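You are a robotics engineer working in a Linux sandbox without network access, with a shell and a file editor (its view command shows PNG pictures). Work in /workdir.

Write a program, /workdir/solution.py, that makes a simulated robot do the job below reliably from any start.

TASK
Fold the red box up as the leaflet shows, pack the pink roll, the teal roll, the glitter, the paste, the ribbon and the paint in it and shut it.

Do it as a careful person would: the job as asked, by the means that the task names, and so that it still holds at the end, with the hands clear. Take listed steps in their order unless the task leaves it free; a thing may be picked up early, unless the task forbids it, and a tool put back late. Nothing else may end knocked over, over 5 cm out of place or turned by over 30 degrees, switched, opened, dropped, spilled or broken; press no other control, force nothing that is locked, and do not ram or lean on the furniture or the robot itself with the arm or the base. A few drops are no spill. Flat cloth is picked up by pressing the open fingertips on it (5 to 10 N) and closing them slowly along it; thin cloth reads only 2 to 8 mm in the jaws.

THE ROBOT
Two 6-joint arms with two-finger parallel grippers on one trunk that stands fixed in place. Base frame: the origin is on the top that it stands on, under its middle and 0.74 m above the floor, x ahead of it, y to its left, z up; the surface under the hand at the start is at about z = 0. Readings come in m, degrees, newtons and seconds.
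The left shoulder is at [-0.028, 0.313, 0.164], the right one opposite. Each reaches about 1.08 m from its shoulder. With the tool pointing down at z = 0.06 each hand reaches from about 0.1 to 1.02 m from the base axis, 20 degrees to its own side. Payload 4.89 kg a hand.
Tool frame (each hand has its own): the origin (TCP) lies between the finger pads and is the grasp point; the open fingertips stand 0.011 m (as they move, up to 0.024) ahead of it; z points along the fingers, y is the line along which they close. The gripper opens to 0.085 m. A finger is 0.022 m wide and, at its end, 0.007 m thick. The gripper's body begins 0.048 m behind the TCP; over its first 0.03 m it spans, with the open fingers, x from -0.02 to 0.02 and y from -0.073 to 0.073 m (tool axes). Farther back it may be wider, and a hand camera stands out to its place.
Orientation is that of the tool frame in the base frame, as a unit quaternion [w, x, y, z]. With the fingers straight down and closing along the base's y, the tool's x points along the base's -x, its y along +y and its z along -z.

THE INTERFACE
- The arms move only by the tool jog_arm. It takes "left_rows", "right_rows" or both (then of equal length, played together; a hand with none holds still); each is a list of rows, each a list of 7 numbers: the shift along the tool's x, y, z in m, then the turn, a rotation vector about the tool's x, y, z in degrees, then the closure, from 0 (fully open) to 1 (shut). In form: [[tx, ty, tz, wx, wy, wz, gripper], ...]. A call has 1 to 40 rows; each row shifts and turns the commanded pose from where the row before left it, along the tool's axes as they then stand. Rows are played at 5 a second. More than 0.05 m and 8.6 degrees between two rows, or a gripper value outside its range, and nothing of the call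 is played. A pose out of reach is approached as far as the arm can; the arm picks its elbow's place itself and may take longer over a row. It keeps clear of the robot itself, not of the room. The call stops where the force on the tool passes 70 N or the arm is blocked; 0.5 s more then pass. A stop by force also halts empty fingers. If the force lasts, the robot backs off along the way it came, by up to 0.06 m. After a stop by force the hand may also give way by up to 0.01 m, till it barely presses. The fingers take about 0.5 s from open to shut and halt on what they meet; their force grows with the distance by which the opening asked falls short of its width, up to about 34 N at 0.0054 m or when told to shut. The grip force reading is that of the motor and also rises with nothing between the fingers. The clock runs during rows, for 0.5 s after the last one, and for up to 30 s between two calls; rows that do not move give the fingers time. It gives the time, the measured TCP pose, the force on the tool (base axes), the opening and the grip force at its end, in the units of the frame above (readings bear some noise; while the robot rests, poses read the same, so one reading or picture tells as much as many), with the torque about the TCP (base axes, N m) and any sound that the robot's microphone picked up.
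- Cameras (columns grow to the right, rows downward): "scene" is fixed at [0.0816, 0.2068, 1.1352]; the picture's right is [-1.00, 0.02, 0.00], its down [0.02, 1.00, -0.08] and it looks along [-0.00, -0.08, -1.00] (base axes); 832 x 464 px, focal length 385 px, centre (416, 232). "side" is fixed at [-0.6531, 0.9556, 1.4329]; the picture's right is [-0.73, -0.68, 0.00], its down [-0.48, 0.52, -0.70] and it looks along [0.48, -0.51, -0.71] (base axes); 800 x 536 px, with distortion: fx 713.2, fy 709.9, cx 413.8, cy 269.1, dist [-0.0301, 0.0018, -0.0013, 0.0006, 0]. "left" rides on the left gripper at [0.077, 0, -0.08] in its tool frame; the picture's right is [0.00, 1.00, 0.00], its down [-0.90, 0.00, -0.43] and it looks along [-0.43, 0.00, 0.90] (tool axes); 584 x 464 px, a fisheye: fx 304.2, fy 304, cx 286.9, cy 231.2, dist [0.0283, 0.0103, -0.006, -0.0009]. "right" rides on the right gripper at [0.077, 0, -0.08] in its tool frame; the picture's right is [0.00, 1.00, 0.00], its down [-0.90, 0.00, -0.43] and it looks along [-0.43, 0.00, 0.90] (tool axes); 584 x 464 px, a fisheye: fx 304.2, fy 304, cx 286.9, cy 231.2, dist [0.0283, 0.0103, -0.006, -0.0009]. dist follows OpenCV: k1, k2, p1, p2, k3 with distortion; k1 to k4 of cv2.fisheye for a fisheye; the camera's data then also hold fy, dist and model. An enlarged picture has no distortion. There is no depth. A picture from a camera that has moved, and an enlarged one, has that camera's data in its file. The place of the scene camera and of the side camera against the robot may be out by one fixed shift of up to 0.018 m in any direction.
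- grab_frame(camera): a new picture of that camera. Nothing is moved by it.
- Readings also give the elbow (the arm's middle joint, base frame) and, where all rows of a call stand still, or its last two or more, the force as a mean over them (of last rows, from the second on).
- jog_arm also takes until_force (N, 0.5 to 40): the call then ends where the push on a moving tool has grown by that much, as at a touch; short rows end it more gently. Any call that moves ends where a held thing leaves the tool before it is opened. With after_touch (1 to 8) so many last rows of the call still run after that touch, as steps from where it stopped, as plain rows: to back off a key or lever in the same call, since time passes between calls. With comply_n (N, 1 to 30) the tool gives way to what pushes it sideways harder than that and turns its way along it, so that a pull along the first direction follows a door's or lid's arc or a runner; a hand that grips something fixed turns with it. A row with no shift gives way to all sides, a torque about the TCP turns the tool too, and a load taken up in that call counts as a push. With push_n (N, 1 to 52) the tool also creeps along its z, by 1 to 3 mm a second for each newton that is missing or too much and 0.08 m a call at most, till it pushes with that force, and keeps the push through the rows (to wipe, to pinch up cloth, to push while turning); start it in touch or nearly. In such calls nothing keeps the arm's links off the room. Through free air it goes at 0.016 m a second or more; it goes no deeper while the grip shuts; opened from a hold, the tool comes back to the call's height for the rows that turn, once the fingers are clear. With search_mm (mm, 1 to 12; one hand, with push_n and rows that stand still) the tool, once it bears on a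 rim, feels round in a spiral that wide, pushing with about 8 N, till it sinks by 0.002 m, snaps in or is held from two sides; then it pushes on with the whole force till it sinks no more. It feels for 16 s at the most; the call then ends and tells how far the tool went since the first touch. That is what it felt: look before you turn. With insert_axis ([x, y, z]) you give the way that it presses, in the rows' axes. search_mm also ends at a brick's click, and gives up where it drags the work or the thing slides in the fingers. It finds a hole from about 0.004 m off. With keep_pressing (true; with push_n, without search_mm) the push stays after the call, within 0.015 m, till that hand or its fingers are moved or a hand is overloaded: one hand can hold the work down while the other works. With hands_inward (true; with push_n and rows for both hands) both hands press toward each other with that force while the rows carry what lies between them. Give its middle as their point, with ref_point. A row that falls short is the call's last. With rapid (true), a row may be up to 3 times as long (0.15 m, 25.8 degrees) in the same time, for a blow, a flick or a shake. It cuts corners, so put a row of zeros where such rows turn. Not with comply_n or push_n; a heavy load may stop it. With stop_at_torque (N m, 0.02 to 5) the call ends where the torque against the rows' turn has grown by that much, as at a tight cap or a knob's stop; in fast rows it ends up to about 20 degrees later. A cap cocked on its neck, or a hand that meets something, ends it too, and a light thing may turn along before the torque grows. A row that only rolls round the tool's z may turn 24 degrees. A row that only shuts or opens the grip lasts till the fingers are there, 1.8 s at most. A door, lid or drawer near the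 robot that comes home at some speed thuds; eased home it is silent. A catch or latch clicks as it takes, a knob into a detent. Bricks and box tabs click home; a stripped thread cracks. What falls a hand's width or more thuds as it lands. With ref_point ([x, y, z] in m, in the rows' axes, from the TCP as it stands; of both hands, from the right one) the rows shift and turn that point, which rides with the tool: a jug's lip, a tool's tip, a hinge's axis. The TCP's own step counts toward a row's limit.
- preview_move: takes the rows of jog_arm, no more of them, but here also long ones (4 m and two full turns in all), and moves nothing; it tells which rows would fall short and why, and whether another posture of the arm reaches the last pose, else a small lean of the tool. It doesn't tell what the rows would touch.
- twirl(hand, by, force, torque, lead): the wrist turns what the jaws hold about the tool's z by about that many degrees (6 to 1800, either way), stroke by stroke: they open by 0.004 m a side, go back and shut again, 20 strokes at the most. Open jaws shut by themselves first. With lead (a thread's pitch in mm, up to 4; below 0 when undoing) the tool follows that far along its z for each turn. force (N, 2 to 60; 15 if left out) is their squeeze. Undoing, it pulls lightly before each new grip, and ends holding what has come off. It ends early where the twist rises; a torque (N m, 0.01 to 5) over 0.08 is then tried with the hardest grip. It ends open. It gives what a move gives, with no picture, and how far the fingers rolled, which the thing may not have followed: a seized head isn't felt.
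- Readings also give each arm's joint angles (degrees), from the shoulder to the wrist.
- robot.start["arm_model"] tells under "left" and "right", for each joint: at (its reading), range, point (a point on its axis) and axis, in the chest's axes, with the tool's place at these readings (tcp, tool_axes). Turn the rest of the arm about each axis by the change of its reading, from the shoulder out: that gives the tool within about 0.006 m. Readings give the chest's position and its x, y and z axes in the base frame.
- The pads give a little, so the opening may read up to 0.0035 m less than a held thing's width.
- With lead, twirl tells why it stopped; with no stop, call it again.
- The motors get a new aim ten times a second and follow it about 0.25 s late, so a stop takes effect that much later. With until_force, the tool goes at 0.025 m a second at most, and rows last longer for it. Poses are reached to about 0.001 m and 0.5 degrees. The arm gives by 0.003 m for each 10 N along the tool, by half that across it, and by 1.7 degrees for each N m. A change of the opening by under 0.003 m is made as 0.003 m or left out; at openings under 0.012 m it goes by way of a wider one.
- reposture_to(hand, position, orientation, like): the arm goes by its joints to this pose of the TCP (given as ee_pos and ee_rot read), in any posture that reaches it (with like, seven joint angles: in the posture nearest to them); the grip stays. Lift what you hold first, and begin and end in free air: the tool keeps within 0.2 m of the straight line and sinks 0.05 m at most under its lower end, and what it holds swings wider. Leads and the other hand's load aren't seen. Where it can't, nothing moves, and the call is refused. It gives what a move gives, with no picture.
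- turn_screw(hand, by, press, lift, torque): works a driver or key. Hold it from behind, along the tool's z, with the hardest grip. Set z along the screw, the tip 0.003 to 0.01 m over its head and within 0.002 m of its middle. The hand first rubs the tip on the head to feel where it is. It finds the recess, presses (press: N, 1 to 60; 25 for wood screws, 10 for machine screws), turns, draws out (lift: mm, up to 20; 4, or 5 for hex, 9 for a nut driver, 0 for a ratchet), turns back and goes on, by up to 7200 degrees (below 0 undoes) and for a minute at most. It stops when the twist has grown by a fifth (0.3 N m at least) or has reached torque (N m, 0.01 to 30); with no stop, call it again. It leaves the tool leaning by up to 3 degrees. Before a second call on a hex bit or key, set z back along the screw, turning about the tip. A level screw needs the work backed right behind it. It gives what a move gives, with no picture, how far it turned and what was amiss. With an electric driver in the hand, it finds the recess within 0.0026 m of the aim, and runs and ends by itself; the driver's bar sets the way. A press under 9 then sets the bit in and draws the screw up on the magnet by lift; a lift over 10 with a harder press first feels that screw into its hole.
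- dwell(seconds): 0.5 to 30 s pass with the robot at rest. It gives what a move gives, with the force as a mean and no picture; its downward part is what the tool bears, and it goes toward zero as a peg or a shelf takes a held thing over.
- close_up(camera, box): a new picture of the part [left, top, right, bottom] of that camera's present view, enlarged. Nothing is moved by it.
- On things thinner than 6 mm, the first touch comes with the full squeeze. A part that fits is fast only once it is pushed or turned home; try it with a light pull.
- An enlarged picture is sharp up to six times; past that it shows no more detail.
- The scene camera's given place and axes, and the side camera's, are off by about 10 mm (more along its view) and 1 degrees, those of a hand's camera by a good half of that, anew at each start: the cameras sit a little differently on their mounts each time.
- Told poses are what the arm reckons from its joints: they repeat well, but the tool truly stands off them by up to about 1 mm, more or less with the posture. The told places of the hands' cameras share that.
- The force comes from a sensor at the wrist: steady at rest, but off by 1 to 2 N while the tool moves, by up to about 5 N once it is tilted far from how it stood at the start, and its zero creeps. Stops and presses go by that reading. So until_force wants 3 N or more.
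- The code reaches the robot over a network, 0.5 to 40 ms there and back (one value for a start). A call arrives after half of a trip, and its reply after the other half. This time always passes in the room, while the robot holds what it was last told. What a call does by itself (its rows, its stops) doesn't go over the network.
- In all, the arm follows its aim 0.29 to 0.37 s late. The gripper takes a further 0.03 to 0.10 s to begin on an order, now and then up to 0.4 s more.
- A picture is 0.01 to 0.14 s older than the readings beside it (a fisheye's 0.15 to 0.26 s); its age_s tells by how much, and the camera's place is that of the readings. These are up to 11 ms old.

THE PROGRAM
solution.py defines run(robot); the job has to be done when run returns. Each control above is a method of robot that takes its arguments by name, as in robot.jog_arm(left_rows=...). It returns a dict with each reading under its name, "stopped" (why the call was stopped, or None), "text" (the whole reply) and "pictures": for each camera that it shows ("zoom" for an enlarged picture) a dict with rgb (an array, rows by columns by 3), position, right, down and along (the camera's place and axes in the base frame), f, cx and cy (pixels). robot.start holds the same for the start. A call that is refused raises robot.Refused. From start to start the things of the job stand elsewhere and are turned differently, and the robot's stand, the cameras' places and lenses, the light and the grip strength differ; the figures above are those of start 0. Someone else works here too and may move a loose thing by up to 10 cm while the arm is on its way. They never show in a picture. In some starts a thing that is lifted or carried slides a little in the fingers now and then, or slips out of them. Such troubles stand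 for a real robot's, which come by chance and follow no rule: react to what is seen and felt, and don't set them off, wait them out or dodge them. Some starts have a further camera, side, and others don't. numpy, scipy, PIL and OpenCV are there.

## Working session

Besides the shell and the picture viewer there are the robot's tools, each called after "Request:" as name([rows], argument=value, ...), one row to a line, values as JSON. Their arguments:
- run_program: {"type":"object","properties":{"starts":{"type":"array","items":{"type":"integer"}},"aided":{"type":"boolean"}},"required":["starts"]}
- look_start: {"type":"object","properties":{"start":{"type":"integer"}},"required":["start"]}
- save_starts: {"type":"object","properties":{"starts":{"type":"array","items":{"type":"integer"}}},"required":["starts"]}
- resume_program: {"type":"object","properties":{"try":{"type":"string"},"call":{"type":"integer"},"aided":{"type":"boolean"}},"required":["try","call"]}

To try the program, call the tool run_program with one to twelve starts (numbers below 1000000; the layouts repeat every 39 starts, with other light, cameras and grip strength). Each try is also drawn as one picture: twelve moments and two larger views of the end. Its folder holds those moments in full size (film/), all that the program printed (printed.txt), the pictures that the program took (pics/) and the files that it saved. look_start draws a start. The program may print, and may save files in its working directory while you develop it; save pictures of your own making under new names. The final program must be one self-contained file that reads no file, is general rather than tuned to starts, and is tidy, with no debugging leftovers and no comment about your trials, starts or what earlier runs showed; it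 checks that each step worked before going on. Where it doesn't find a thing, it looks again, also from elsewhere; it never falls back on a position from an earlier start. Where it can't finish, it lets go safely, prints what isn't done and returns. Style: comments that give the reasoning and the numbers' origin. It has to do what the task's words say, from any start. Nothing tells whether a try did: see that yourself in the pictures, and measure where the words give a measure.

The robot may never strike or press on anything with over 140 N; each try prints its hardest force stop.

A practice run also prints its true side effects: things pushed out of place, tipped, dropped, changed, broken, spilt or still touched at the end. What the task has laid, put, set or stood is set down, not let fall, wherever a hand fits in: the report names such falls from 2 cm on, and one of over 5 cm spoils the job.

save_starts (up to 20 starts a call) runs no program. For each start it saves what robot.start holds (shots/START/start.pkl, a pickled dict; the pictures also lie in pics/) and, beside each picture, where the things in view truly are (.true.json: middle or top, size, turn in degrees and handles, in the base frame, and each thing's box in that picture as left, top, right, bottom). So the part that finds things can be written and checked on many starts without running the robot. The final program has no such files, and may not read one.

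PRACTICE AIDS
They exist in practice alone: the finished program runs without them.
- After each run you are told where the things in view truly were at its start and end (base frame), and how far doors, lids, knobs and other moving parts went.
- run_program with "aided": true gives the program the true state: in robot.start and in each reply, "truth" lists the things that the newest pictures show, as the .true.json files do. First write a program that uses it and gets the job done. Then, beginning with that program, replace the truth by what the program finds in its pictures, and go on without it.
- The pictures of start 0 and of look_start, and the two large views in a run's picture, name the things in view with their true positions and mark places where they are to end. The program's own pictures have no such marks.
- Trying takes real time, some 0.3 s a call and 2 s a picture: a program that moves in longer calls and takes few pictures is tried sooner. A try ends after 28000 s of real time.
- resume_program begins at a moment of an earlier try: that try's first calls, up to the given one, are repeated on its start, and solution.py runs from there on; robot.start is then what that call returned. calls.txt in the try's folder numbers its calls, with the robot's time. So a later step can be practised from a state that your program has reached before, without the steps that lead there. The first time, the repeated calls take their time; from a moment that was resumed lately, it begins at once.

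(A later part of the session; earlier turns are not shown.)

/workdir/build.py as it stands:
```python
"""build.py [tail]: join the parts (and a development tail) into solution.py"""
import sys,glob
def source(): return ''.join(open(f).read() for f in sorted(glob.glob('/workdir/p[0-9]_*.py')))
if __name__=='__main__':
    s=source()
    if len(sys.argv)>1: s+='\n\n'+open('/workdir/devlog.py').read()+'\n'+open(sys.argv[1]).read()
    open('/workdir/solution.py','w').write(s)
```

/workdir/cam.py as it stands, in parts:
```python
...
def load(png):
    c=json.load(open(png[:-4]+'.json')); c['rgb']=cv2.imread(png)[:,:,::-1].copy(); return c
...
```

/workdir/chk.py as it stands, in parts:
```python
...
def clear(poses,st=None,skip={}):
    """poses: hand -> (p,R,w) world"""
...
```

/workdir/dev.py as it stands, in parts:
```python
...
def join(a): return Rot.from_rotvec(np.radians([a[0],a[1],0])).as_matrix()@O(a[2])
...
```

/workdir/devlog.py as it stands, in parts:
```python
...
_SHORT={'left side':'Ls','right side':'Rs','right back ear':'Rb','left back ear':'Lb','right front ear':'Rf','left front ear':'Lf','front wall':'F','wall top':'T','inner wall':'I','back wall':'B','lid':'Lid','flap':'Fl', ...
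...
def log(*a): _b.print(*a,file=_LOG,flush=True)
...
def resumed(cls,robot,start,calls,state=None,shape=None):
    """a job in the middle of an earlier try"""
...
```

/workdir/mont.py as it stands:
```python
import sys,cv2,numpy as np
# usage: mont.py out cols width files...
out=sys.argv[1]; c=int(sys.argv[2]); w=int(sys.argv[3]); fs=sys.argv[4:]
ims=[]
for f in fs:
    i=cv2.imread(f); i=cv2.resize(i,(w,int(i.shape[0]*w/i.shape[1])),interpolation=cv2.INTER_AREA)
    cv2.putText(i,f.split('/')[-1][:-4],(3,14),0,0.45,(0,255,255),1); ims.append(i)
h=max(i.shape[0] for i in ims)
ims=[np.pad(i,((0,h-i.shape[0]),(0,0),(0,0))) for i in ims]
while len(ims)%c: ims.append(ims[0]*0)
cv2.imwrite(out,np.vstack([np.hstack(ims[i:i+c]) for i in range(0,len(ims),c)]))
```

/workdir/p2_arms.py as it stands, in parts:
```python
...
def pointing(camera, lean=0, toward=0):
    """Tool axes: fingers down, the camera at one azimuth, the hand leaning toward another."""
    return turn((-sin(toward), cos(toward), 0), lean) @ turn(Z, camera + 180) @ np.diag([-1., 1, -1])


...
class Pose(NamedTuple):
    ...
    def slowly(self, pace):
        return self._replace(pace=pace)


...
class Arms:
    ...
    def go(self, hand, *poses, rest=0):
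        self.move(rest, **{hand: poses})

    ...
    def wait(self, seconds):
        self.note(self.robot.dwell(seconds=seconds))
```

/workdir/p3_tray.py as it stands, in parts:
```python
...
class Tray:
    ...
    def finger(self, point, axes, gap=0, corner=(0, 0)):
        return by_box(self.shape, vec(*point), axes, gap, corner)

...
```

View /workdir/runs/033_start35/film.png

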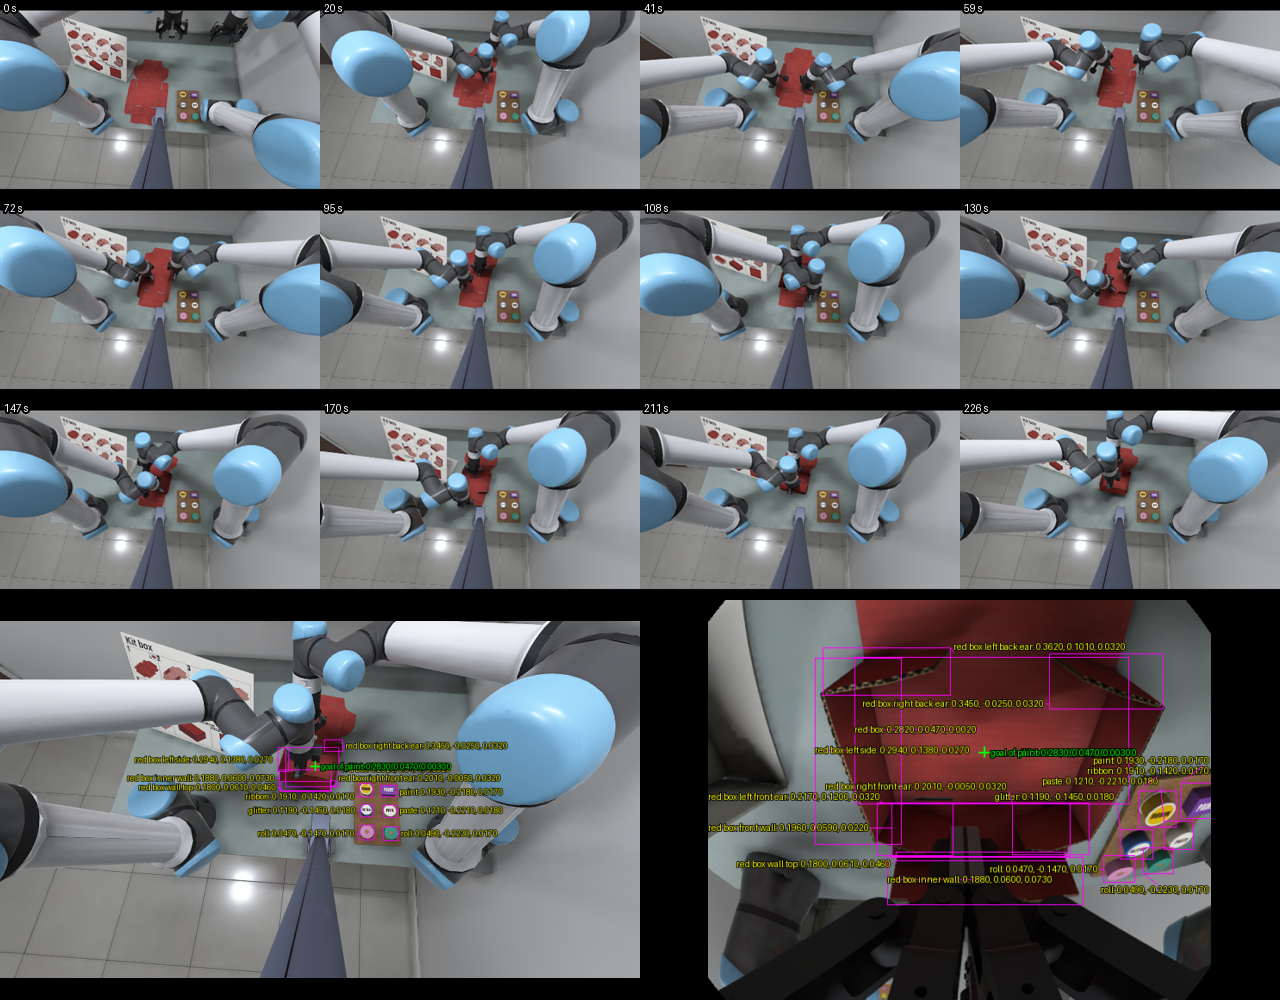

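```bash
cd /workdir; cat > t2.py <<'E'
def truth(j):
    for c in ('left','scene'):
        r=j.robot.grab_frame(camera=c); _CALLS[0]+=1
        for t in r.get('truth') or []: _TRUTH[t['name'].replace('red box ','').replace('lid wing','wing').replace('lid flap','flap')]=t
    b=_TRUTH.get('red box')
    log('     TRUE','[%.0f %.0f %.0f]'%(b['centre'][0]*1000,b['centre'][1]*1000,b['yaw']+90) if b else '',' '.join('%s=%.0f'%(k,_TRUTH[n]['now']) for n,k in _SHORT.items() if n in _TRUTH and abs(_TRUTH[n]['now'])>1)); _TRUTH.clear()
def run(robot):
    j=resumed(Box,robot,35,102,'033_start35/state_102.pkl'); self=j; arms=j.arms
    arms.aim['right']=Pose(*_pickle.load(open('/workdir/runs/033_start35/state_102.pkl','rb'))[2]['right'])
    def inner(u, z, gap=0, lean=0, pace=5):
        return self.finger((u, 5, z), pointing(90, lean, 180), gap, (0, gap / 2)).slowly(pace)
    def path(*keys):
        return [inner(*key) for a, b in zip(keys, keys[1:]) for key in np.linspace(a, b, int(np.abs(np.subtract(a, b)).max() / 4.5) + 2)[1:]]
    truth(j)
    arms.go('left', inner(-150, 120, pace=45), inner(-150, 72, pace=25), inner(-100, 72, pace=10)); truth(j)
    K=[(-100, 72, 0, 0), (-76, 74, 28, 0), (-62, 72, 42, 5), (-50, 66, 54, 10), (-43, 56, 56, 15),(-43, 51, 44, 15), (-43, 44, 35, 12), (-43, 34, 34, 6)]
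    for a,b in zip(K,K[1:]):
        arms.go('left',*path(a,b),rest=1); truth(j)
E
python3 build.py t2.py; python3 mont.py /tmp/m.png 3 500 runs/033_start17/pics/002_left.png runs/033_start17/pics/005_left.png runs/033_start17/pics/007_left.png; grep -n "^ *10[0-3] " runs/033_start35/calls.txt | cut -c1-150
```

```text
100:100 187.5 s dwell
101:101 190.0 s jog_arm
102:102 190.0 s grab_frame
103:103 195.0 s jog_arm
```

View /tmp/m.png

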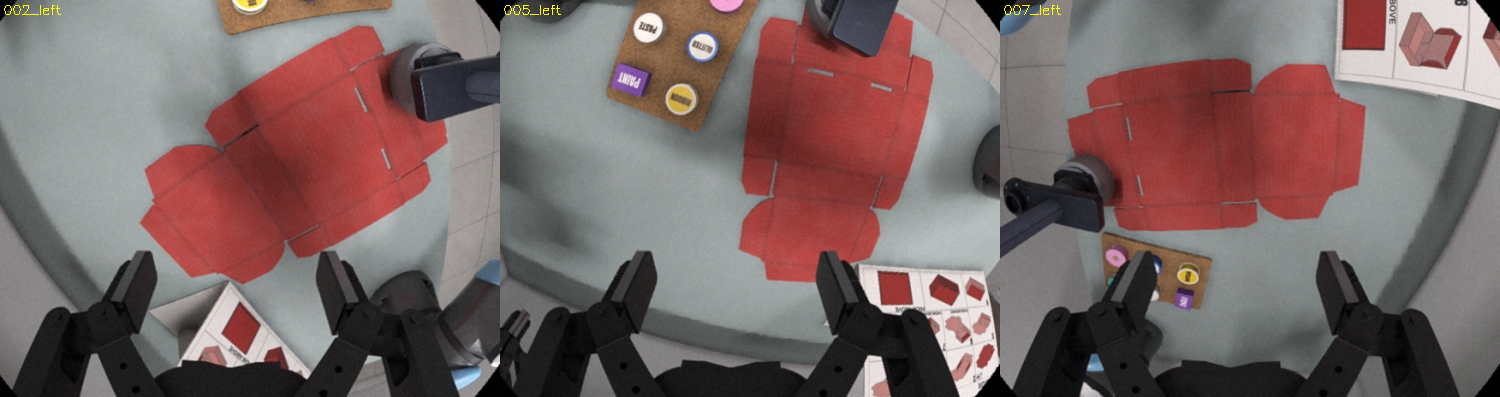

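Request:
resume_program(try="033_start35", call=102, aided=true)

```text
start 35: the program ran to its end; ended at 208 s after 26 calls; force stops 0; side effects: kit box is still touched; kit box inner is still touched; picture: runs/034_start35/film.png
truly, at the start (base frame, m): red box middle [0.16, 0.096, 0.002], turned -93.0 degrees; roll middle [0.047, -0.147, 0.017], turned -88.0 degrees; red box inside top [0.162, 0.096, 0.003], turned -93.0 degrees; roll middle [0.049, -0.223, 0.017], turned -88.0 degrees; glitter middle [0.119, -0.145, 0.018], turned -88.0 degrees; paste middle [0.121, -0.221, 0.018], turned -88.0 degrees; ribbon middle [0.191, -0.142, 0.017], turned -88.0 degrees; paint middle [0.193, -0.218, 0.017], turned -88.0 degrees; red box right lid wing middle [0.347, -0.015, 0.002], turned to 0.0 degrees (shut 90.0, open 0.0); red box lid flap middle [0.436, 0.082, 0.002], turned to 0.0 degrees (shut 90.0, open 0.0); red box lid middle [0.349, 0.086, 0.002], turned to 0.0 degrees (shut 90.0, open 0.0); red box right back ear middle [0.251, -0.021, 0.002], turned to 0.0 degrees (shut 90.0, open 0.0); red box back wall middle [0.257, 0.091, 0.002], turned to -0.0 degrees (shut 90.0, open 0.0); red box left lid wing middle [0.358, 0.187, 0.002], turned to 0.0 degrees (shut 90.0, open 0.0); red box right side middle [0.154, -0.016, 0.002], turned to -0.0 degrees (shut 90.0, open 0.0); red box left back ear middle [0.263, 0.203, 0.002], turned to 0.0 degrees (shut 90.0, open 0.0)
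truly, at the end (base frame, m): red box middle [0.272, 0.049, 0.001], turned -98.0 degrees; roll middle [0.047, -0.147, 0.017], turned -88.0 degrees; red box inside top [0.274, 0.049, 0.003], turned -98.0 degrees; roll middle [0.049, -0.223, 0.017], turned -88.0 degrees; glitter middle [0.119, -0.145, 0.018], turned -88.0 degrees; paste middle [0.121, -0.221, 0.018], turned -88.0 degrees; ribbon middle [0.191, -0.142, 0.017], turned -88.0 degrees; paint middle [0.193, -0.218, 0.017], turned -88.0 degrees; red box wall top middle [0.207, 0.058, 0.055], turned to 47.1 degrees (shut 90.0, open 0.0); red box inner wall middle [0.233, 0.054, 0.065], turned to 21.1 degrees (shut 90.0, open 0.0); red box front wall middle [0.203, 0.058, 0.027], turned to 93.1 degrees (shut 90.0, open 0.0); red box left back ear middle [0.353, 0.105, 0.034], turned to 81.3 degrees (shut 90.0, open 0.0); red box back wall middle [0.369, 0.036, 0.002], turned to 0.2 degrees (shut 90.0, open 0.0); red box left front ear middle [0.226, 0.124, 0.033], turned to 114.1 degrees (shut 90.0, open 0.0); red box right front ear middle [0.208, -0.011, 0.033], turned to 114.2 degrees (shut 90.0, open 0.0); red box left side middle [0.285, 0.142, 0.026], turned to 74.2 degrees (shut 90.0, open 0.0)
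truly, parts that move: red box right lid wing turns from 90 (shut) to 0 (open) degrees: 0 at the start, 0 to 0.2 on the way, 0.2 at the end; red box lid flap turns from 90 (shut) to 0 (open) degrees: 0 at the start, 0 to 0.2 on the way, 0.2 at the end; red box lid turns from 90 (shut) to 0 (open) degrees: 0 at the start, -0.1 to 0 on the way, -0.1 at the end; red box right back ear turns from 90 (shut) to 0 (open) degrees: 0 at the start, -5.1 to 144.6 on the way, 81.7 at the end; red box back wall turns from 90 (shut) to 0 (open) degrees: -0 at the start, -0 to 0.2 on the way, 0.2 at the end; red box left lid wing turns from 90 (shut) to 0 (open) degrees: 0 at the start, 0 to 0 on the way, 0 at the end; red box right side turns from 90 (shut) to 0 (open) degrees: -0 at the start, -0 to 137.1 on the way, 71.7 at the end; red box left back ear turns from 90 (shut) to 0 (open) degrees: 0 at the start, -0.9 to 143.4 on the way, 81.3 at the end
```

```bash
cd /workdir; cut -c1-150 runs/034_start35/log.txt; ls runs/034_start35/pics; python3 mont.py /tmp/m.png 4 400 runs/034_start35/pics/*left.png
```

```text
     TRUE [273 49 -8] Ls=72 Rs=72 Rb=82 Lb=81 Lf=79 T=9 I=8
#105 194s run:1000 l(-100.3 4.2 72.4) F(-1.6 -1.0 0.8) w0.0 | r(34.3 23.5 5.9) F(3.1 -0.2 23.2) w0.0  
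     TRUE [272 49 -8] Ls=72 Rb=82 Lb=81 Lf=83 F=72 T=10 I=10
#108 197s run:1003 l(-90.6 4.4 73.9) F(-1.8 -1.5 0.2) w28.1 | r(34.2 23.5 5.9) F(3.0 -0.5 23.2) w0.0  
     TRUE [272 49 -8] Ls=72 Rb=82 Lb=81 Lf=91 F=89 T=10 I=10
#111 198s run:1003 l(-83.0 4.1 70.9) F(-2.3 -1.4 2.2) w41.5 | r(34.2 23.5 5.9) F(3.0 -0.3 23.0) w0.0  
     TRUE [272 49 -8] Ls=72 Lb=81 Rf=105 Lf=106 F=95 T=15 I=12
#114 200s run:1003 l(-76.7 3.6 64.3) F(-1.2 0.4 6.1) w56.0 | r(34.2 23.5 5.9) F(3.1 -0.5 23.0) w0.0  
     TRUE [272 49 -8] Ls=71 Lb=81 Rf=111 Lf=111 F=96 T=22 I=18
#117 202s run:1003 l(-70.6 4.1 53.0) F(-1.3 -0.7 5.6) w60.9 | r(34.2 23.5 5.9) F(2.8 -0.2 23.0) w0.0  
     TRUE [272 49 -8] Ls=70 Lb=81 Rf=110 Lf=110 F=96 T=24 I=16
#120 204s run:1003 l(-65.2 3.7 48.2) F(-1.9 0.2 4.9) w49.9 | r(34.2 23.5 5.9) F(2.7 -0.5 23.1) w0.0  
     TRUE [272 49 -8] Ls=69 Lb=81 Rf=110 Lf=110 F=97 T=24 I=15
#123 206s run:1003 l(-59.3 3.4 45.8) F(1.3 -2.0 10.6) w42.3 | r(34.1 23.5 5.9) F(2.8 -0.4 23.1) w0.0  
     TRUE [272 49 -8] Ls=69 Lb=81 Rf=111 Lf=111 F=97 T=29 I=20
#126 208s run:1003 l(-58.3 3.5 38.3) F(2.7 -0.5 9.7) w43.5 | r(34.1 23.5 5.9) F(2.3 -0.2 23.1) w0.0  
     TRUE [272 49 -8] Ls=74 Lb=81 Rf=114 Lf=114 F=93 T=47 I=21
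125_left.json
125_left.png
126_left.json
126_left.png
127_scene.json
127_scene.png
129_left.json
129_left.png
130_scene.json
130_scene.png
132_left.json
132_left.png
133_scene.json
133_scene.png
135_left.json
135_left.png
136_scene.json
136_scene.png
138_left.json
138_left.png
139_scene.json
139_scene.png
141_left.json
141_left.png
142_scene.json
142_scene.png
144_left.json
144_left.png
145_scene.json
145_scene.png
147_left.json
147_left.png
148_scene.json
148_scene.png
150_left.json
150_left.png
151_scene.json
151_scene.png
```

View /tmp/m.png

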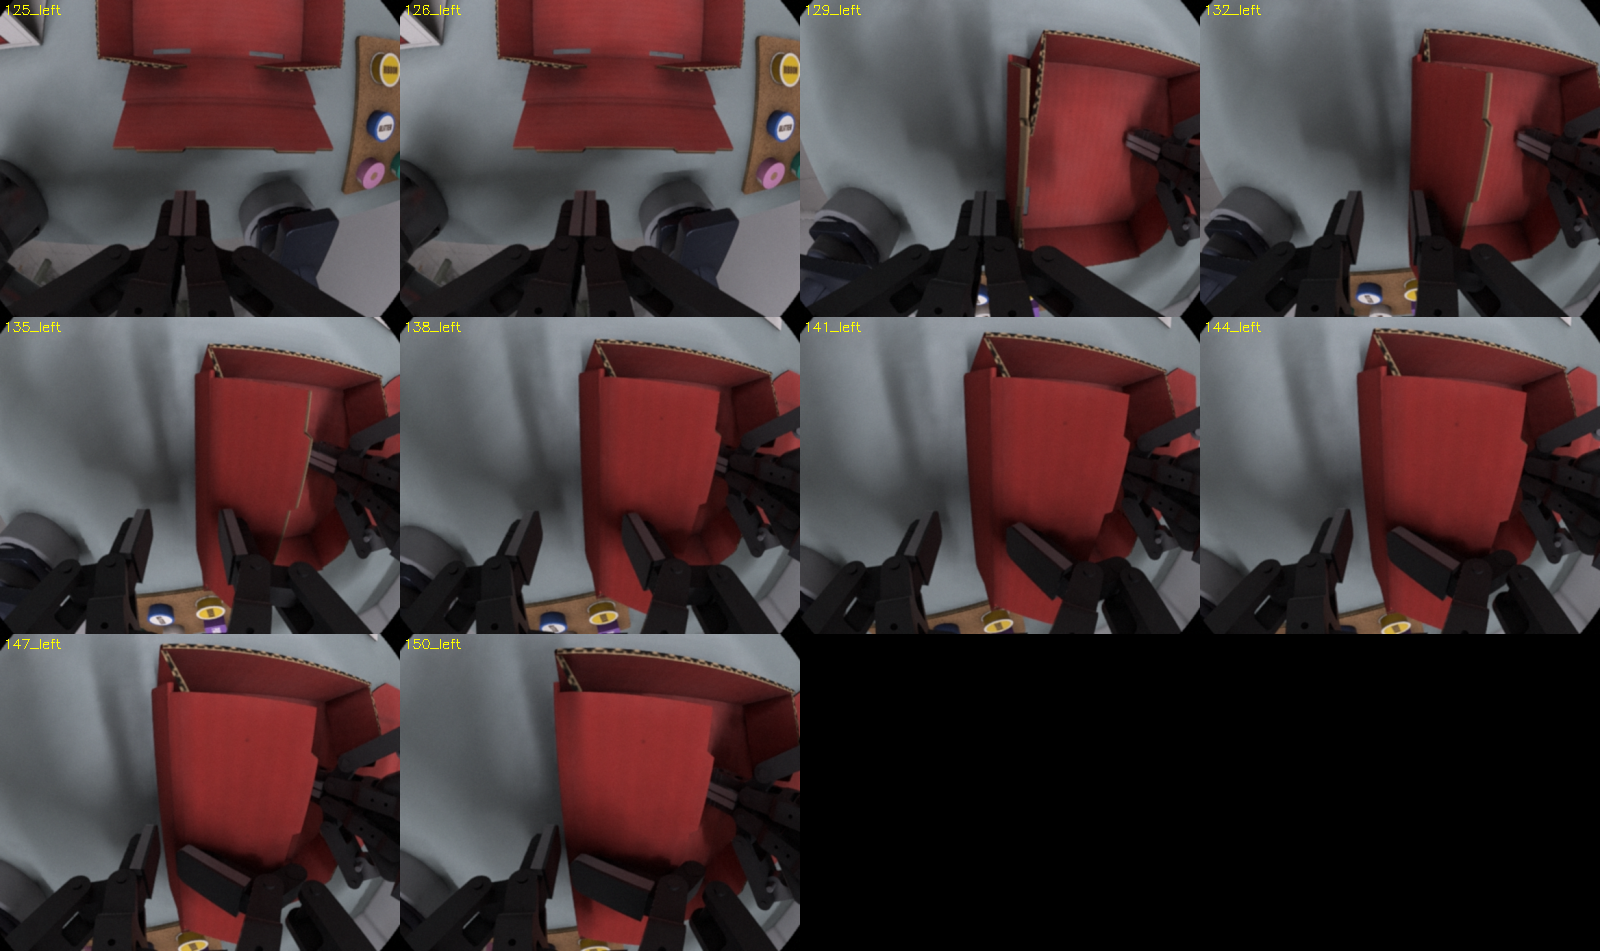

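```bash
cd /workdir; tail -22 runs/032_start9/log.txt | cut -c1-135; echo; cut -c1-170 runs/028_start1/log.txt | tail -40
python3 - <<'E'
s=open('t2.py').read()
s=s[:s.index("    K=[")]+'''    K=[(-100, 72, 0, 0), (-76, 74, 0, 0), (-62, 72, 0, 0), (-50, 66, 0, 0), (-43, 56, 0, 0),(-42, 50, 0, 0), (-42, 44, 0, 0), (-43, 38, 0, 0),(-45, 32, 0, 0)]
    for a,b in zip(K,K[1:]):
        arms.go('left',*path(a,b),rest=1); truth(j)
    arms.wait(4); truth(j)
    arms.go('left',*path(K[-1],(-42,50,0,0),(-45,70,0,0),(-45,100,0,0)),rest=1); truth(j)
'''
open('t2.py','w').write(s)
E
python3 build.py t2.py
```

```text
#83 166s swing_up:594 l(-191.3 28.9 1.1) F(-7.4 1.7 5.0) w0.0 | r(35.8 24.7 6.7) F(-4.5 -4.4 24.6) w0.0 left_ee_pos: [0.091, 0.1036, 0.
#84 167s swing_up:599 l(-191.1 28.9 1.1) F(-7.3 1.7 5.3) w0.0 | r(35.9 24.8 6.7) F(-4.0 -3.9 24.1) w0.0 left_ee_pos: [0.0912, 0.1035, 0
#85 169s swing_up:599 l(-190.8 28.8 1.1) F(-6.8 1.6 4.9) w0.0 | r(36.2 24.5 6.8) F(-3.5 -3.8 24.0) w0.0 left_ee_pos: [0.0914, 0.1034, 0
#86 170s swing_up:599 l(-190.5 29.3 1.1) F(-8.7 -0.3 4.9) w0.0 | r(36.4 24.6 6.8) F(-2.9 -3.4 23.8) w0.0 left_ee_pos: [0.0918, 0.1039, 
#87 172s swing_up:600 l(-176.6 29.7 35.5) F(-9.7 2.2 3.3) w0.0 | r(38.2 25.1 6.8) F(1.8 -2.7 22.6) w0.0 left_ee_pos: [0.1057, 0.1025, 0
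#88 176s raise_front:647 l(-176.3 29.5 35.8) F(-8.6 1.8 2.5) w0.0 | r(38.4 25.1 6.8) F(2.1 -2.7 22.5) w0.0 left_ee_pos: [0.106, 0.1022,
#89 178s raise_front:648 l(-193.7 29.1 59.2) F(-1.0 1.0 -0.2) w0.0 | r(38.4 25.1 6.8) F(2.6 -2.7 22.5) w0.0 left_ee_pos: [0.0885, 0.104
  #90 LOOK raise_front:650 ok 50 279.4 51.4 -6.7 [280 51 -7] Ls=72[73] Rs=73[71] Rb=9[81] Lb=90[79] Rf=94 Lf=0[76] T=13[8] I=1[6]
#91 185s raise_front:659 l(-75.5 29.4 75.0) F(-2.2 -0.1 2.1) w0.0 | r(35.8 24.4 6.8) F(2.2 -2.1 22.4) w0.0 left_ee_pos: [0.2084, 0.0893
#92 187s raise_front:661 l(-75.7 29.6 74.8) F(-1.7 0.0 1.8) w0.0 | r(35.8 24.4 6.8) F(2.3 -2.2 22.3) w0.0 left_ee_pos: [0.2083, 0.0895,
#93 190s raise_front:662 l(-153.4 29.8 118.3) F(0.1 0.1 -0.1) w0.0 | r(35.8 24.5 6.8) F(2.2 -2.2 22.2) w0.0 left_ee_pos: [0.1311, 0.098
  #94 LOOK raise_front:663 ok 66 278.7 50.5 -7.2 [280 51 -7] Ls=71[72] Rs=69[71] Rb=9[81] Lb=90[79] Rf=94 Lf=0[77] F=51 T=-17[11] I=30[
#95 197s roll_front:672 l(-43.4 4.6 56.9) F(-1.9 2.3 7.4) w0.0 | r(36.0 25.8 6.8) F(2.1 -2.1 22.2) w0.0 left_ee_pos: [0.2362, 0.0605, 0
#96 201s roll_front:674 l(-59.2 3.3 26.4) F(1.4 -2.3 7.5) w53.6 | r(35.9 25.8 6.8) F(2.2 -2.2 22.4) w0.0 left_ee_pos: [0.2202, 0.0613, 
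#97 205s roll_front:677 l(-66.2 3.8 31.3) F(3.2 -0.2 8.4) w50.4 | r(35.9 25.9 6.8) F(1.7 -2.0 22.1) w0.0 left_ee_pos: [0.2133, 0.0626, 
#98 207s roll_front:680 l(-66.3 3.8 28.8) F(1.9 -1.0 8.0) w56.2 | r(35.9 25.9 6.8) F(1.6 -1.8 22.2) w0.0 left_ee_pos: [0.2132, 0.0627, 
#99 216s roll_front:681 l(-67.6 4.3 65.0) F(-0.8 2.2 1.2) w0.0 | r(35.6 26.0 6.8) F(1.3 -1.5 22.4) w0.0 left_ee_pos: [0.2121, 0.0632, 0
#100 218s press:547 l(-65.4 4.1 57.0) F(1.6 4.7 29.2) w0.0 | r(35.7 25.9 6.8) F(1.3 -2.0 22.1) w0.0 left_ee_pos: [0.214, 0.0628, 0.0807
#101 219s press:554 l(-65.9 4.0 57.0) F(1.3 4.0 22.5) w0.0 | r(35.7 25.9 6.8) F(1.3 -1.6 22.2) w0.0 left_ee_pos: [0.2136, 0.0628, 0.080
#102 221s roll_front:683 l(-67.9 4.3 159.0) F(0.3 0.5 -0.8) w0.0 | r(35.6 26.0 6.8) F(1.2 -1.9 22.0) w0.0 left_ee_pos: [0.2118, 0.0633,
  #104 LOOK roll_front:686 ok 108 280.0 52.0 -7.6 [279 51 -7] Ls=79[78] Rs=82[77] Rb=10[81] Lb=92[79] Rf=90 Lf=90[83] F=93[58] T=84 I=9
#105 223s roll_front:687 l(-69.0 2.1 158.9) F(-0.0 0.9 -0.7) w0.0 | r(32.3 23.3 108.8) F(-1.1 0.5 -1.2) w0.0 left_ee_pos: [0.2118, 0.06
cut: runs/028_start1/log.txt: No such file or directory
```

Request:
resume_program(try="033_start35", call=102, aided=true)

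```text
start 35: the program ran to its end; ended at 216 s after 35 calls; force stops 0; side effects: kit box is still touched; picture: runs/035_start35/film.png
truly, at the start (base frame, m): red box middle [0.16, 0.096, 0.002], turned -93.0 degrees; roll middle [0.047, -0.147, 0.017], turned -88.0 degrees; red box inside top [0.162, 0.096, 0.003], turned -93.0 degrees; roll middle [0.049, -0.223, 0.017], turned -88.0 degrees; glitter middle [0.119, -0.145, 0.018], turned -88.0 degrees; paste middle [0.121, -0.221, 0.018], turned -88.0 degrees; ribbon middle [0.191, -0.142, 0.017], turned -88.0 degrees; paint middle [0.193, -0.218, 0.017], turned -88.0 degrees; red box right lid wing middle [0.347, -0.015, 0.002], turned to 0.0 degrees (shut 90.0, open 0.0); red box lid flap middle [0.436, 0.082, 0.002], turned to 0.0 degrees (shut 90.0, open 0.0); red box lid middle [0.349, 0.086, 0.002], turned to 0.0 degrees (shut 90.0, open 0.0); red box right back ear middle [0.251, -0.021, 0.002], turned to 0.0 degrees (shut 90.0, open 0.0); red box back wall middle [0.257, 0.091, 0.002], turned to -0.0 degrees (shut 90.0, open 0.0); red box left lid wing middle [0.358, 0.187, 0.002], turned to 0.0 degrees (shut 90.0, open 0.0); red box right side middle [0.154, -0.016, 0.002], turned to -0.0 degrees (shut 90.0, open 0.0); red box left back ear middle [0.263, 0.203, 0.002], turned to 0.0 degrees (shut 90.0, open 0.0)
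truly, at the end (base frame, m): red box middle [0.272, 0.049, 0.001], turned -98.0 degrees; roll middle [0.047, -0.147, 0.017], turned -88.0 degrees; red box inside top [0.274, 0.049, 0.003], turned -98.0 degrees; roll middle [0.049, -0.223, 0.017], turned -88.0 degrees; glitter middle [0.119, -0.145, 0.018], turned -88.0 degrees; paste middle [0.121, -0.221, 0.018], turned -88.0 degrees; ribbon middle [0.191, -0.142, 0.017], turned -88.0 degrees; paint middle [0.193, -0.218, 0.017], turned -88.0 degrees; red box left back ear middle [0.354, 0.111, 0.037], turned to 81.3 degrees (shut 90.0, open 0.0); red box inner wall middle [0.201, 0.058, 0.07], turned to 8.6 degrees (shut 90.0, open 0.0); red box back wall middle [0.368, 0.036, 0.002], turned to 0.2 degrees (shut 90.0, open 0.0); red box left side middle [0.285, 0.146, 0.024], turned to 62.9 degrees (shut 90.0, open 0.0); red box wall top middle [0.181, 0.061, 0.05], turned to 64.2 degrees (shut 90.0, open 0.0); red box right back ear middle [0.334, -0.033, 0.037], turned to 81.7 degrees (shut 90.0, open 0.0); red box front wall middle [0.19, 0.06, 0.025], turned to 63.6 degrees (shut 90.0, open 0.0); red box left front ear middle [0.22, 0.129, 0.037], turned to 102.5 degrees (shut 90.0, open 0.0)
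truly, parts that move: red box right lid wing turns from 90 (shut) to 0 (open) degrees: 0 at the start, 0 to 0 on the way, 0 at the end; red box lid flap turns from 90 (shut) to 0 (open) degrees: 0 at the start, 0 to 0 on the way, 0 at the end; red box lid turns from 90 (shut) to 0 (open) degrees: 0 at the start, 0 to 0 on the way, 0 at the end; red box right back ear turns from 90 (shut) to 0 (open) degrees: 0 at the start, 0 to 81.7 on the way, 81.7 at the end; red box back wall turns from 90 (shut) to 0 (open) degrees: -0 at the start, -0 to 0.2 on the way, 0.2 at the end; red box left lid wing turns from 90 (shut) to 0 (open) degrees: 0 at the start, 0 to 0 on the way, 0 at the end; red box right side turns from 90 (shut) to 0 (open) degrees: -0 at the start, -0 to 71.7 on the way, 71.7 at the end; red box left back ear turns from 90 (shut) to 0 (open) degrees: 0 at the start, 0 to 81.4 on the way, 81.3 at the end
```

```bash
cd /workdir; cut -c1-100 runs/035_start35/log.txt; python3 mont.py /tmp/m.png 4 400 $(ls runs/035_start35/pics/*left.png | tail -12)
```

```text
     TRUE [273 49 -8] Ls=72 Rs=72 Rb=82 Lb=81 Lf=79 T=9 I=8
#105 194s run:1000 l(-100.1 4.4 72.3) F(-1.4 -0.8 0.8) w0.0 | r(34.6 23.4 5.9) F(3.2 -0.7 23.0) w0.0
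     TRUE [272 49 -8] Ls=72 Rb=82 Lb=81 Lf=83 F=72 T=12 I=11
#108 196s run:1003 l(-76.3 4.5 74.4) F(-1.5 -1.0 -0.3) w0.0 | r(34.5 23.4 5.9) F(3.0 -0.4 23.3) w0.0
     TRUE [272 49 -8] Ls=72 Lb=81 Rf=89 Lf=89 F=88 T=11 I=11
#111 198s run:1003 l(-63.4 4.3 71.6) F(-3.2 -1.0 0.9) w0.0 | r(34.5 23.4 5.9) F(3.1 -0.6 23.1) w0.0 
     TRUE [272 49 -8] Ls=72 Lb=81 Rf=108 Lf=109 F=96 T=15 I=12
#114 200s run:1003 l(-51.2 4.0 66.6) F(-3.6 0.1 3.9) w0.0 | r(34.5 23.4 5.9) F(3.0 -0.4 23.2) w0.0  
     TRUE [272 49 -8] Ls=68 Rb=82 Lb=81 Lf=137 F=103 T=20 I=16
#117 201s run:1003 l(-43.0 4.1 58.9) F(-1.4 0.5 8.0) w0.0 | r(34.5 23.4 5.9) F(3.0 -0.3 23.3) w0.0  
     TRUE [272 49 -8] Ls=66 Rb=82 Lb=81 Lf=143 F=106 T=40 I=18
#120 203s run:1003 l(-40.2 4.4 54.6) F(1.3 0.8 12.1) w0.0 | r(34.5 23.4 5.9) F(2.8 -0.6 23.4) w0.0  
     TRUE [272 49 -8] Ls=65 Rb=82 Lb=81 Lf=150 F=107 T=52 I=17
#123 204s run:1003 l(-39.3 4.1 48.9) F(4.2 2.8 13.1) w0.0 | r(34.4 23.3 5.9) F(3.0 -0.6 23.2) w0.0  
     TRUE [272 49 -8] Ls=64 Rb=82 Lb=81 Lf=161 F=108 T=75 I=12
#126 205s run:1003 l(-40.2 4.1 43.4) F(3.9 1.1 13.1) w0.0 | r(34.4 23.3 5.9) F(2.6 -0.5 23.1) w0.0  
     TRUE [272 49 -8] Ls=64 Rb=82 Lb=81 Lf=170 F=109 T=100 I=10
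#129 207s run:1003 l(-40.1 4.1 42.6) F(8.6 5.3 26.8) w0.0 | r(34.3 23.3 5.9) F(2.6 -0.6 23.3) w0.0  
     TRUE [272 49 -8] Ls=63 Rb=82 Lb=81 Lf=172 F=109 T=110 I=7
#132 211s run:1004 l(-40.3 3.9 42.4) F(7.8 4.1 26.5) w0.0 | r(34.0 23.2 6.0) F(1.6 -0.8 23.4) w0.0  
     TRUE [272 49 -8] Ls=63 Rb=82 Lb=81 Lf=172 F=109 T=110 I=6
#135 216s run:1005 l(-45.4 4.2 100.2) F(0.1 -0.3 -0.4) w0.0 | r(33.8 23.6 6.1) F(1.6 -0.9 23.7) w0.0
     TRUE [272 49 -8] Ls=63 Rb=82 Lb=81 Lf=102 F=64 T=64 I=9
```

View /tmp/m.png

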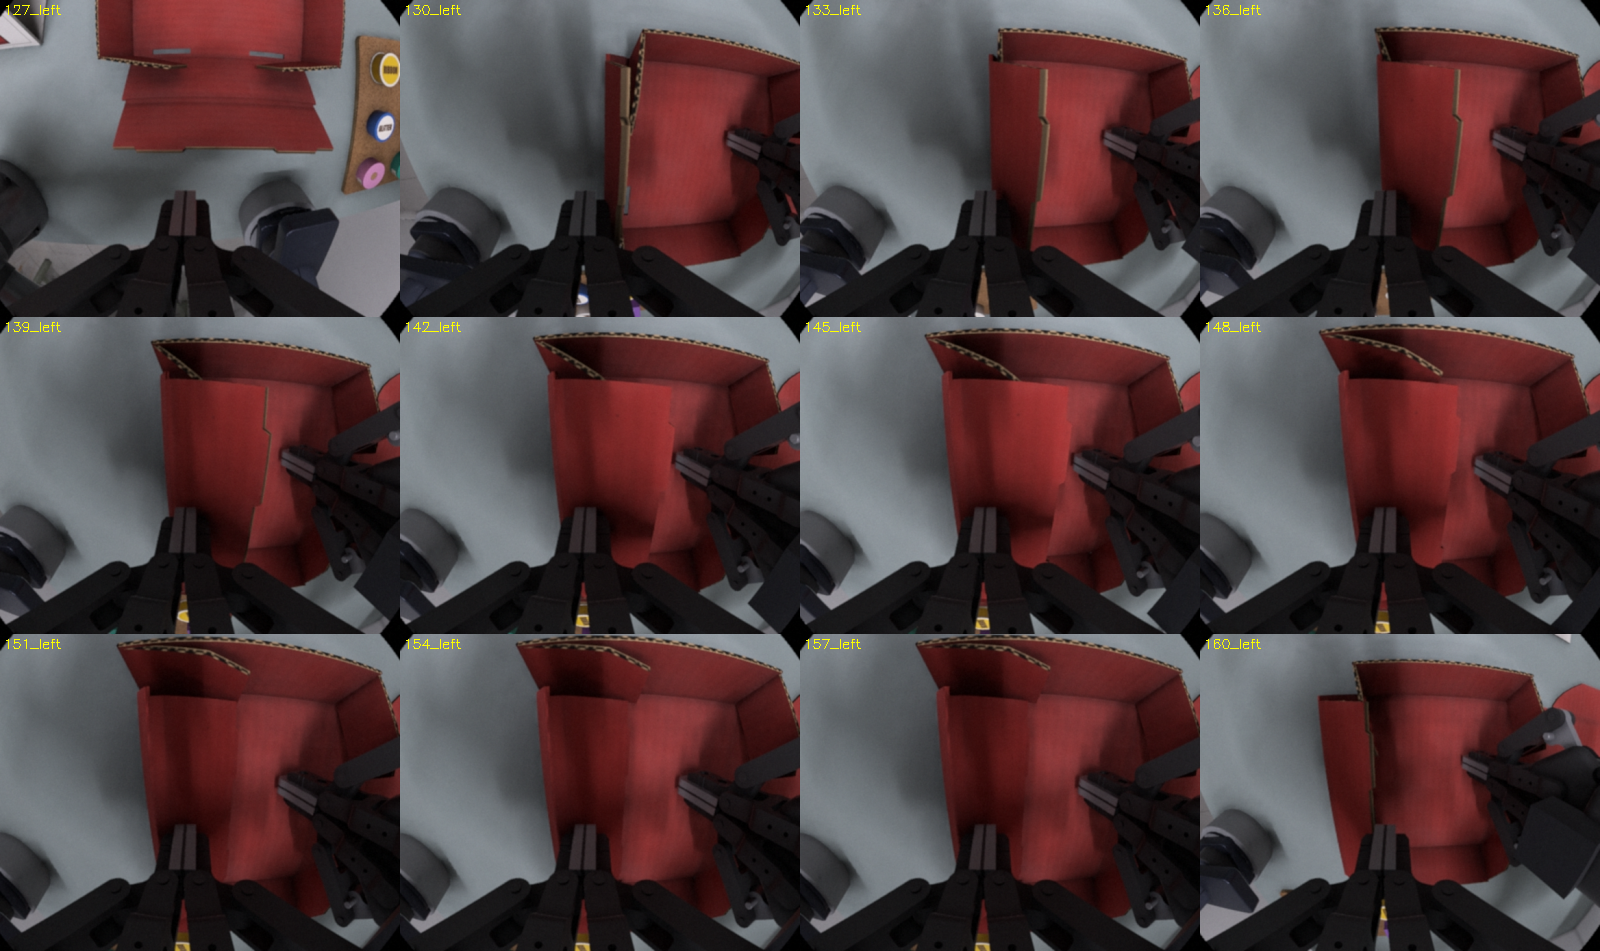

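```bash
cd /workdir; ls runs/026_start1; cut -c1-220 runs/026_start1/printed.txt | head -60; sed -n 14,50p runs/033_start35/log.txt | cut -c1-150
```

```text
calls.txt
film
film.png
pics
printed.txt
solution.py
#18 32s fold_side:687 l(-55.2 152.3 5.1) F(-0.1 -0.0 -0.1) w0.0 | r(-35.7 -55.1 6.2) F(-5.2 -4.8 26.2) w0.0  
#19 34s swing_up:660 l(-54.9 152.3 0.3) F(-2.7 0.6 7.7) w0.0 | r(-35.6 -55.1 6.2) F(-5.1 -5.0 26.1) w0.0  
#20 36s swing_up:667 l(-55.2 147.4 0.2) F(-2.2 5.0 4.9) w0.0 | r(-35.4 -55.0 6.2) F(-4.8 -4.7 26.2) w0.0  
#21 37s swing_up:670 l(-55.1 147.3 0.3) F(-2.1 10.6 5.9) w0.0 | r(-35.4 -55.0 6.2) F(-4.8 -4.9 26.0) w0.0  
#22 38s swing_up:670 l(-55.2 147.3 0.3) F(-2.7 14.1 6.0) w0.0 | r(-35.4 -55.0 6.2) F(-4.5 -5.0 26.1) w0.0  
#23 41s swing_up:671 l(-55.2 123.5 39.4) F(0.3 5.7 2.4) w0.0 | r(-35.3 -55.4 6.0) F(-1.9 -8.3 26.1) w0.0  
#24 44s fold_side:696 l(-54.6 70.1 28.5) F(-0.5 5.8 4.1) w0.0 | r(-35.3 -55.4 6.0) F(-1.9 -8.2 25.9) w0.0  
#25 49s fold_side:697 l(-54.6 69.8 28.2) F(-0.2 5.1 3.2) w0.0 | r(-35.3 -55.3 6.0) F(-1.8 -7.5 25.8) w0.0  
#26 50s fold_side:698 l(-55.5 121.1 41.0) F(0.3 -0.4 0.2) w0.0 | r(-35.3 -55.3 6.0) F(-1.7 -7.8 25.8) w0.0  
#27 53s fold_side:699 l(-55.2 121.6 105.4) F(0.1 -0.3 -0.7) w0.0 | r(-36.3 -54.6 107.7) F(-0.5 -0.1 -0.5) w0.0  
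  #29 LOOK fold_side:700 ok 203 0.01 269.4 49.6 -7.0 [270 49 -7] Ls=77[78]
#30 59s fold_side:687 l(45.4 39.9 109.8) F(-0.4 0.1 0.3) w0.0 | r(51.7 -152.5 110.8) F(-0.6 0.6 -1.1) w0.0  
  #32 LOOK fold_side:687 ok 267 0.02 269.4 50.2 -7.1 [270 49 -7] Ls=79[78]
#33 62s press:609 l(45.9 39.4 5.6) F(-5.8 2.2 29.0) w0.0 | r(51.8 -152.5 5.3) F(0.1 0.3 0.5) w0.0  
#34 63s fold_side:687 l(45.9 39.4 5.6) F(-3.5 3.2 28.6) w0.0 | r(51.9 -152.5 5.4) F(0.4 0.2 0.4) w0.0  
#35 64s swing_up:660 l(45.9 39.3 5.6) F(-3.3 3.4 28.5) w0.0 | r(52.1 -152.5 0.3) F(-0.8 -0.7 4.4) w0.0  
#36 66s swing_up:667 l(45.9 39.3 5.6) F(-3.0 3.1 28.5) w0.0 | r(52.3 -149.6 0.3) F(1.5 -11.1 5.3) w0.0  
#37 68s swing_up:670 l(46.0 39.4 5.6) F(-2.9 3.3 28.5) w0.0 | r(52.3 -149.5 0.3) F(1.4 -10.8 5.3) w0.0  
#38 69s swing_up:670 l(46.1 39.5 5.6) F(-2.9 3.6 28.6) w0.0 | r(52.3 -149.5 0.3) F(-0.4 -14.5 6.4) w0.0  
#39 72s swing_up:671 l(46.1 39.9 5.6) F(-0.6 8.2 28.3) w0.0 | r(52.2 -125.3 40.2) F(0.2 -4.7 1.4) w0.0  
#40 75s fold_side:696 l(46.0 39.7 5.6) F(-0.5 7.8 28.3) w0.0 | r(51.9 -71.4 28.9) F(-0.1 -5.6 3.0) w0.0  
#41 79s fold_side:697 l(46.0 39.6 5.6) F(-0.2 7.5 28.3) w0.0 | r(51.9 -71.1 28.6) F(-0.1 -4.8 2.7) w0.0  
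#42 81s fold_side:698 l(46.0 39.5 5.6) F(-0.4 7.0 28.4) w0.0 | r(51.9 -122.0 42.9) F(0.3 0.3 -0.6) w0.0  
#43 83s fold_side:699 l(44.4 38.6 107.0) F(-0.1 -0.3 -0.3) w0.0 | r(51.4 -122.0 106.5) F(0.2 0.6 -1.0) w0.0  
  #45 LOOK fold_side:700 ok 245 0.02 268.0 49.4 -7.1 [270 48 -7] Ls=79[78] Rs=79[79]
#46 88s fold_ear:717 l(-103.6 114.1 120.6) F(0.8 -0.4 0.2) w0.0 | r(55.4 -14.6 111.5) F(-0.3 -0.3 0.3) w0.0  
  #48 LOOK fold_ear:717 ok 284 0.01 268.7 48.3 -7.1 [270 48 -7] Ls=77[78] Rs=77[79]
#49 91s press:609 l(-104.0 115.9 14.9) F(-0.1 -0.5 0.4) w0.0 | r(55.4 -14.7 6.2) F(-4.5 -3.7 17.9) w0.0  
#50 95s fold_ear:718 l(-46.3 56.5 28.1) F(-0.7 -0.8 0.3) w0.0 | r(55.8 -14.4 6.1) F(-3.6 -3.1 17.6) w0.0  
#51 99s fold_ear:719 l(-46.5 56.6 28.0) F(-0.6 -1.0 0.2) w0.0 | r(55.9 -14.3 6.2) F(-3.0 -2.4 17.4) w0.0  
#52 100s fold_ear:720 l(-104.6 69.9 24.7) F(0.5 -0.4 0.2) w0.0 | r(55.9 -14.3 6.2) F(-2.9 -2.6 17.5) w0.0  
#53 102s fold_ear:721 l(-104.6 70.0 105.4) F(0.0 -0.2 -0.2) w0.0 | r(55.1 -14.8 108.3) F(-0.4 -0.0 0.0) w0.0  
  #55 LOOK fold_ear:722 ok 207 0.01 269.7 48.7 -7.0 [270 48 -7] Ls=73[74] Rs=76[78] Lf=80[79]
#56 105s fold_ear:717 l(-103.6 -118.3 117.9) F(-0.0 0.2 -0.1) w0.0 | r(55.2 15.3 111.6) F(0.4 -0.6 0.0) w0.0  
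  #58 LOOK fold_ear:717 ok 175 0.00 269.4 48.3 -7.0 [270 48 -7] Ls=72[74] Rs=79[78] Lf=80[79]
#59 108s press:609 l(-104.0 -115.8 15.1) F(0.1 -0.9 -0.1) w0.0 | r(55.1 15.2 6.3) F(-3.6 -3.2 17.0) w0.0  
#60 112s fold_ear:718 l(-46.6 -58.0 27.4) F(-0.9 -0.2 0.7) w0.0 | r(56.0 16.0 6.2) F(-1.5 -0.7 16.0) w0.0  
```

```bash
cd /workdir; wc runs/026_start1/printed.txt; cat runs/026_start1/printed.txt | cut -c1-300| head -30; tail -30 runs/026_start1/solution.py; ls runs/026_start1/pics | grep png; ls runs | head -50; grep -n "def side" -A22 steps.py | head -60
```

```text
0 0 0 runs/026_start1/printed.txt
import sys; sys.path.insert(0,'/workdir')
from steps import *
def run(robot):
    g=Rig(robot); g.limit=-12; find(g); s=1; h='left'
    hold(g,'right',(45*s,-20*s),O(0,20,0))
    out=A(0,s,0); pad,r,z0,zt=lift(g,h,out,A(-54,86.4*s,0),51.1,12)
    L=50.5
    g.go(h,*[(pad(r-L+L*cos(a)+1.2*sin(a),z0+(L-1.5)*sin(a)),) for a in np.r_[3,7:56:6]])
    face=lambda a,r: pad(r*cos(a)+1.5*sin(a),zt+1.5+r*sin(a)-1.5*cos(a))
    g.go(h,(pad(15,zt+37),),step=5)
    for peak,wait in((138,0),(138,0),(138,5),(138,10),(138,30),(138,60),(150,10),(160,10)):
        g.go(h,*[(face(a,38),) for a in np.linspace(90,peak,7)],(None,),step=5); g.say('over',[h]); g.look(h); p=g.ang('Ls')
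        for k in range(0,wait,30): g.robot.dwell(seconds=min(30,wait))
        g.go(h,*[(face(a,38),) for a in np.linspace(peak,90,4)],(pad(25,42),),(None,),(None,),step=10); g.look(h); print('PEAK',p,wait,g.ang('Ls'))
026_left.png
046_left.png
048_left.png
051_left.png
053_left.png
056_left.png
060_left.png
063_left.png
067_left.png
070_left.png
074_left.png
077_left.png
083_left.png
085_left.png
089_left.png
091_left.png
095_left.png
003_start1
004_start1
005_start1
006_start1
007_start1
008_start1
009_start1
010_start1
011_start1
012_start1
013_start1
014_start1
015_start1
016_start1
017_start1
018_start1
019_start1
020_start1
021_start1
022_start1
023_start1
024_start1
025_start1
026_start1
027_start1
028_start1
029_start1
030_start1
031_start0
031_start10
031_start11
031_start12
031_start2
031_start3
031_start4
031_start5
031_start6
031_start7
031_start8
031_start9
032_start17
032_start35
032_start8
032_start9
033_start17
033_start35
033_start8
033_start9
034_start35
035_start35
51:def side(g,s,peak=140):
52-    h='left' if s>0 else 'right'; o=OTHER[h]
53-    hold(g,o,(45*s,-20*s),O(0,20,0) if s>0 else O(150,20,150))
54-    out=A(0,s,0); pad,r,z0,zt=lift(g,h,out,A(-54 if s>0 else 35,86.4*s,0),51.1,12)
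55-    L=50.5
56-    g.go(h,*[(pad(r-L+L*cos(a)+1.2*sin(a),z0+(L-1.5)*sin(a)),) for a in np.r_[3,7:56:6]]); g.say('arc'); g.look(h)
57-    face=lambda a,r: pad(r*cos(a)+1.5*sin(a),zt+1.5+r*sin(a)-1.5*cos(a))
58-    g.go(h,(pad(15,zt+37),),*[(face(a,38),) for a in np.linspace(90,peak,7)],(None,),step=5); g.say('over'); g.look(h)
59-    g.robot.dwell(seconds=12)
60-    g.go(h,*[(face(a,38),) for a in np.linspace(peak,90,4)],(pad(25,42),),(pad(25,110),),step=10); g.look(h)
61-    unhold(g,o)
62-def ear(g,a,s,peak=145,wait=8):
63-    h='left' if a<0 else 'right'; S=rot('x',-s*13); R=O(90 if a<0 else -90)
64-    def peg(phi,z,gap=0,r=36):
65-        d=S@A(a*cos(phi),-s*sin(phi),0); n=S@A(a*sin(phi),s*cos(phi),0)
66-        return tip(A(68.3*a,86.4*s,1.5)+S@Z*z+r*d+(11*abs(n@R[:,0])+13*abs(n@R[:,1])+1.5+gap+max(0,-30*n[2]))*n,R,0)
67-    g.go(h,(peg(0,20,7)+Z*85,R,0)); g.go(h,(peg(0,20,7),),step=20)
68-    g.go(h,*[(peg(p,20),) for p in np.linspace(0,peak,19)],(None,)); g.say('ear %d'%peak); g.look(h); g.robot.dwell(seconds=wait)
69-    g.go(h,*[(peg(p,20),) for p in np.linspace(peak,60,8)],(peg(60,20)+Z*85,)); g.look(h)
70-def ears(g):
71-    for a,s in((-1,1),(-1,-1),(1,-1),(1,1)):
72-        if a<0: 
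73-            if s>0: hold(g,'right',(45,0),O(0,20,0))
```

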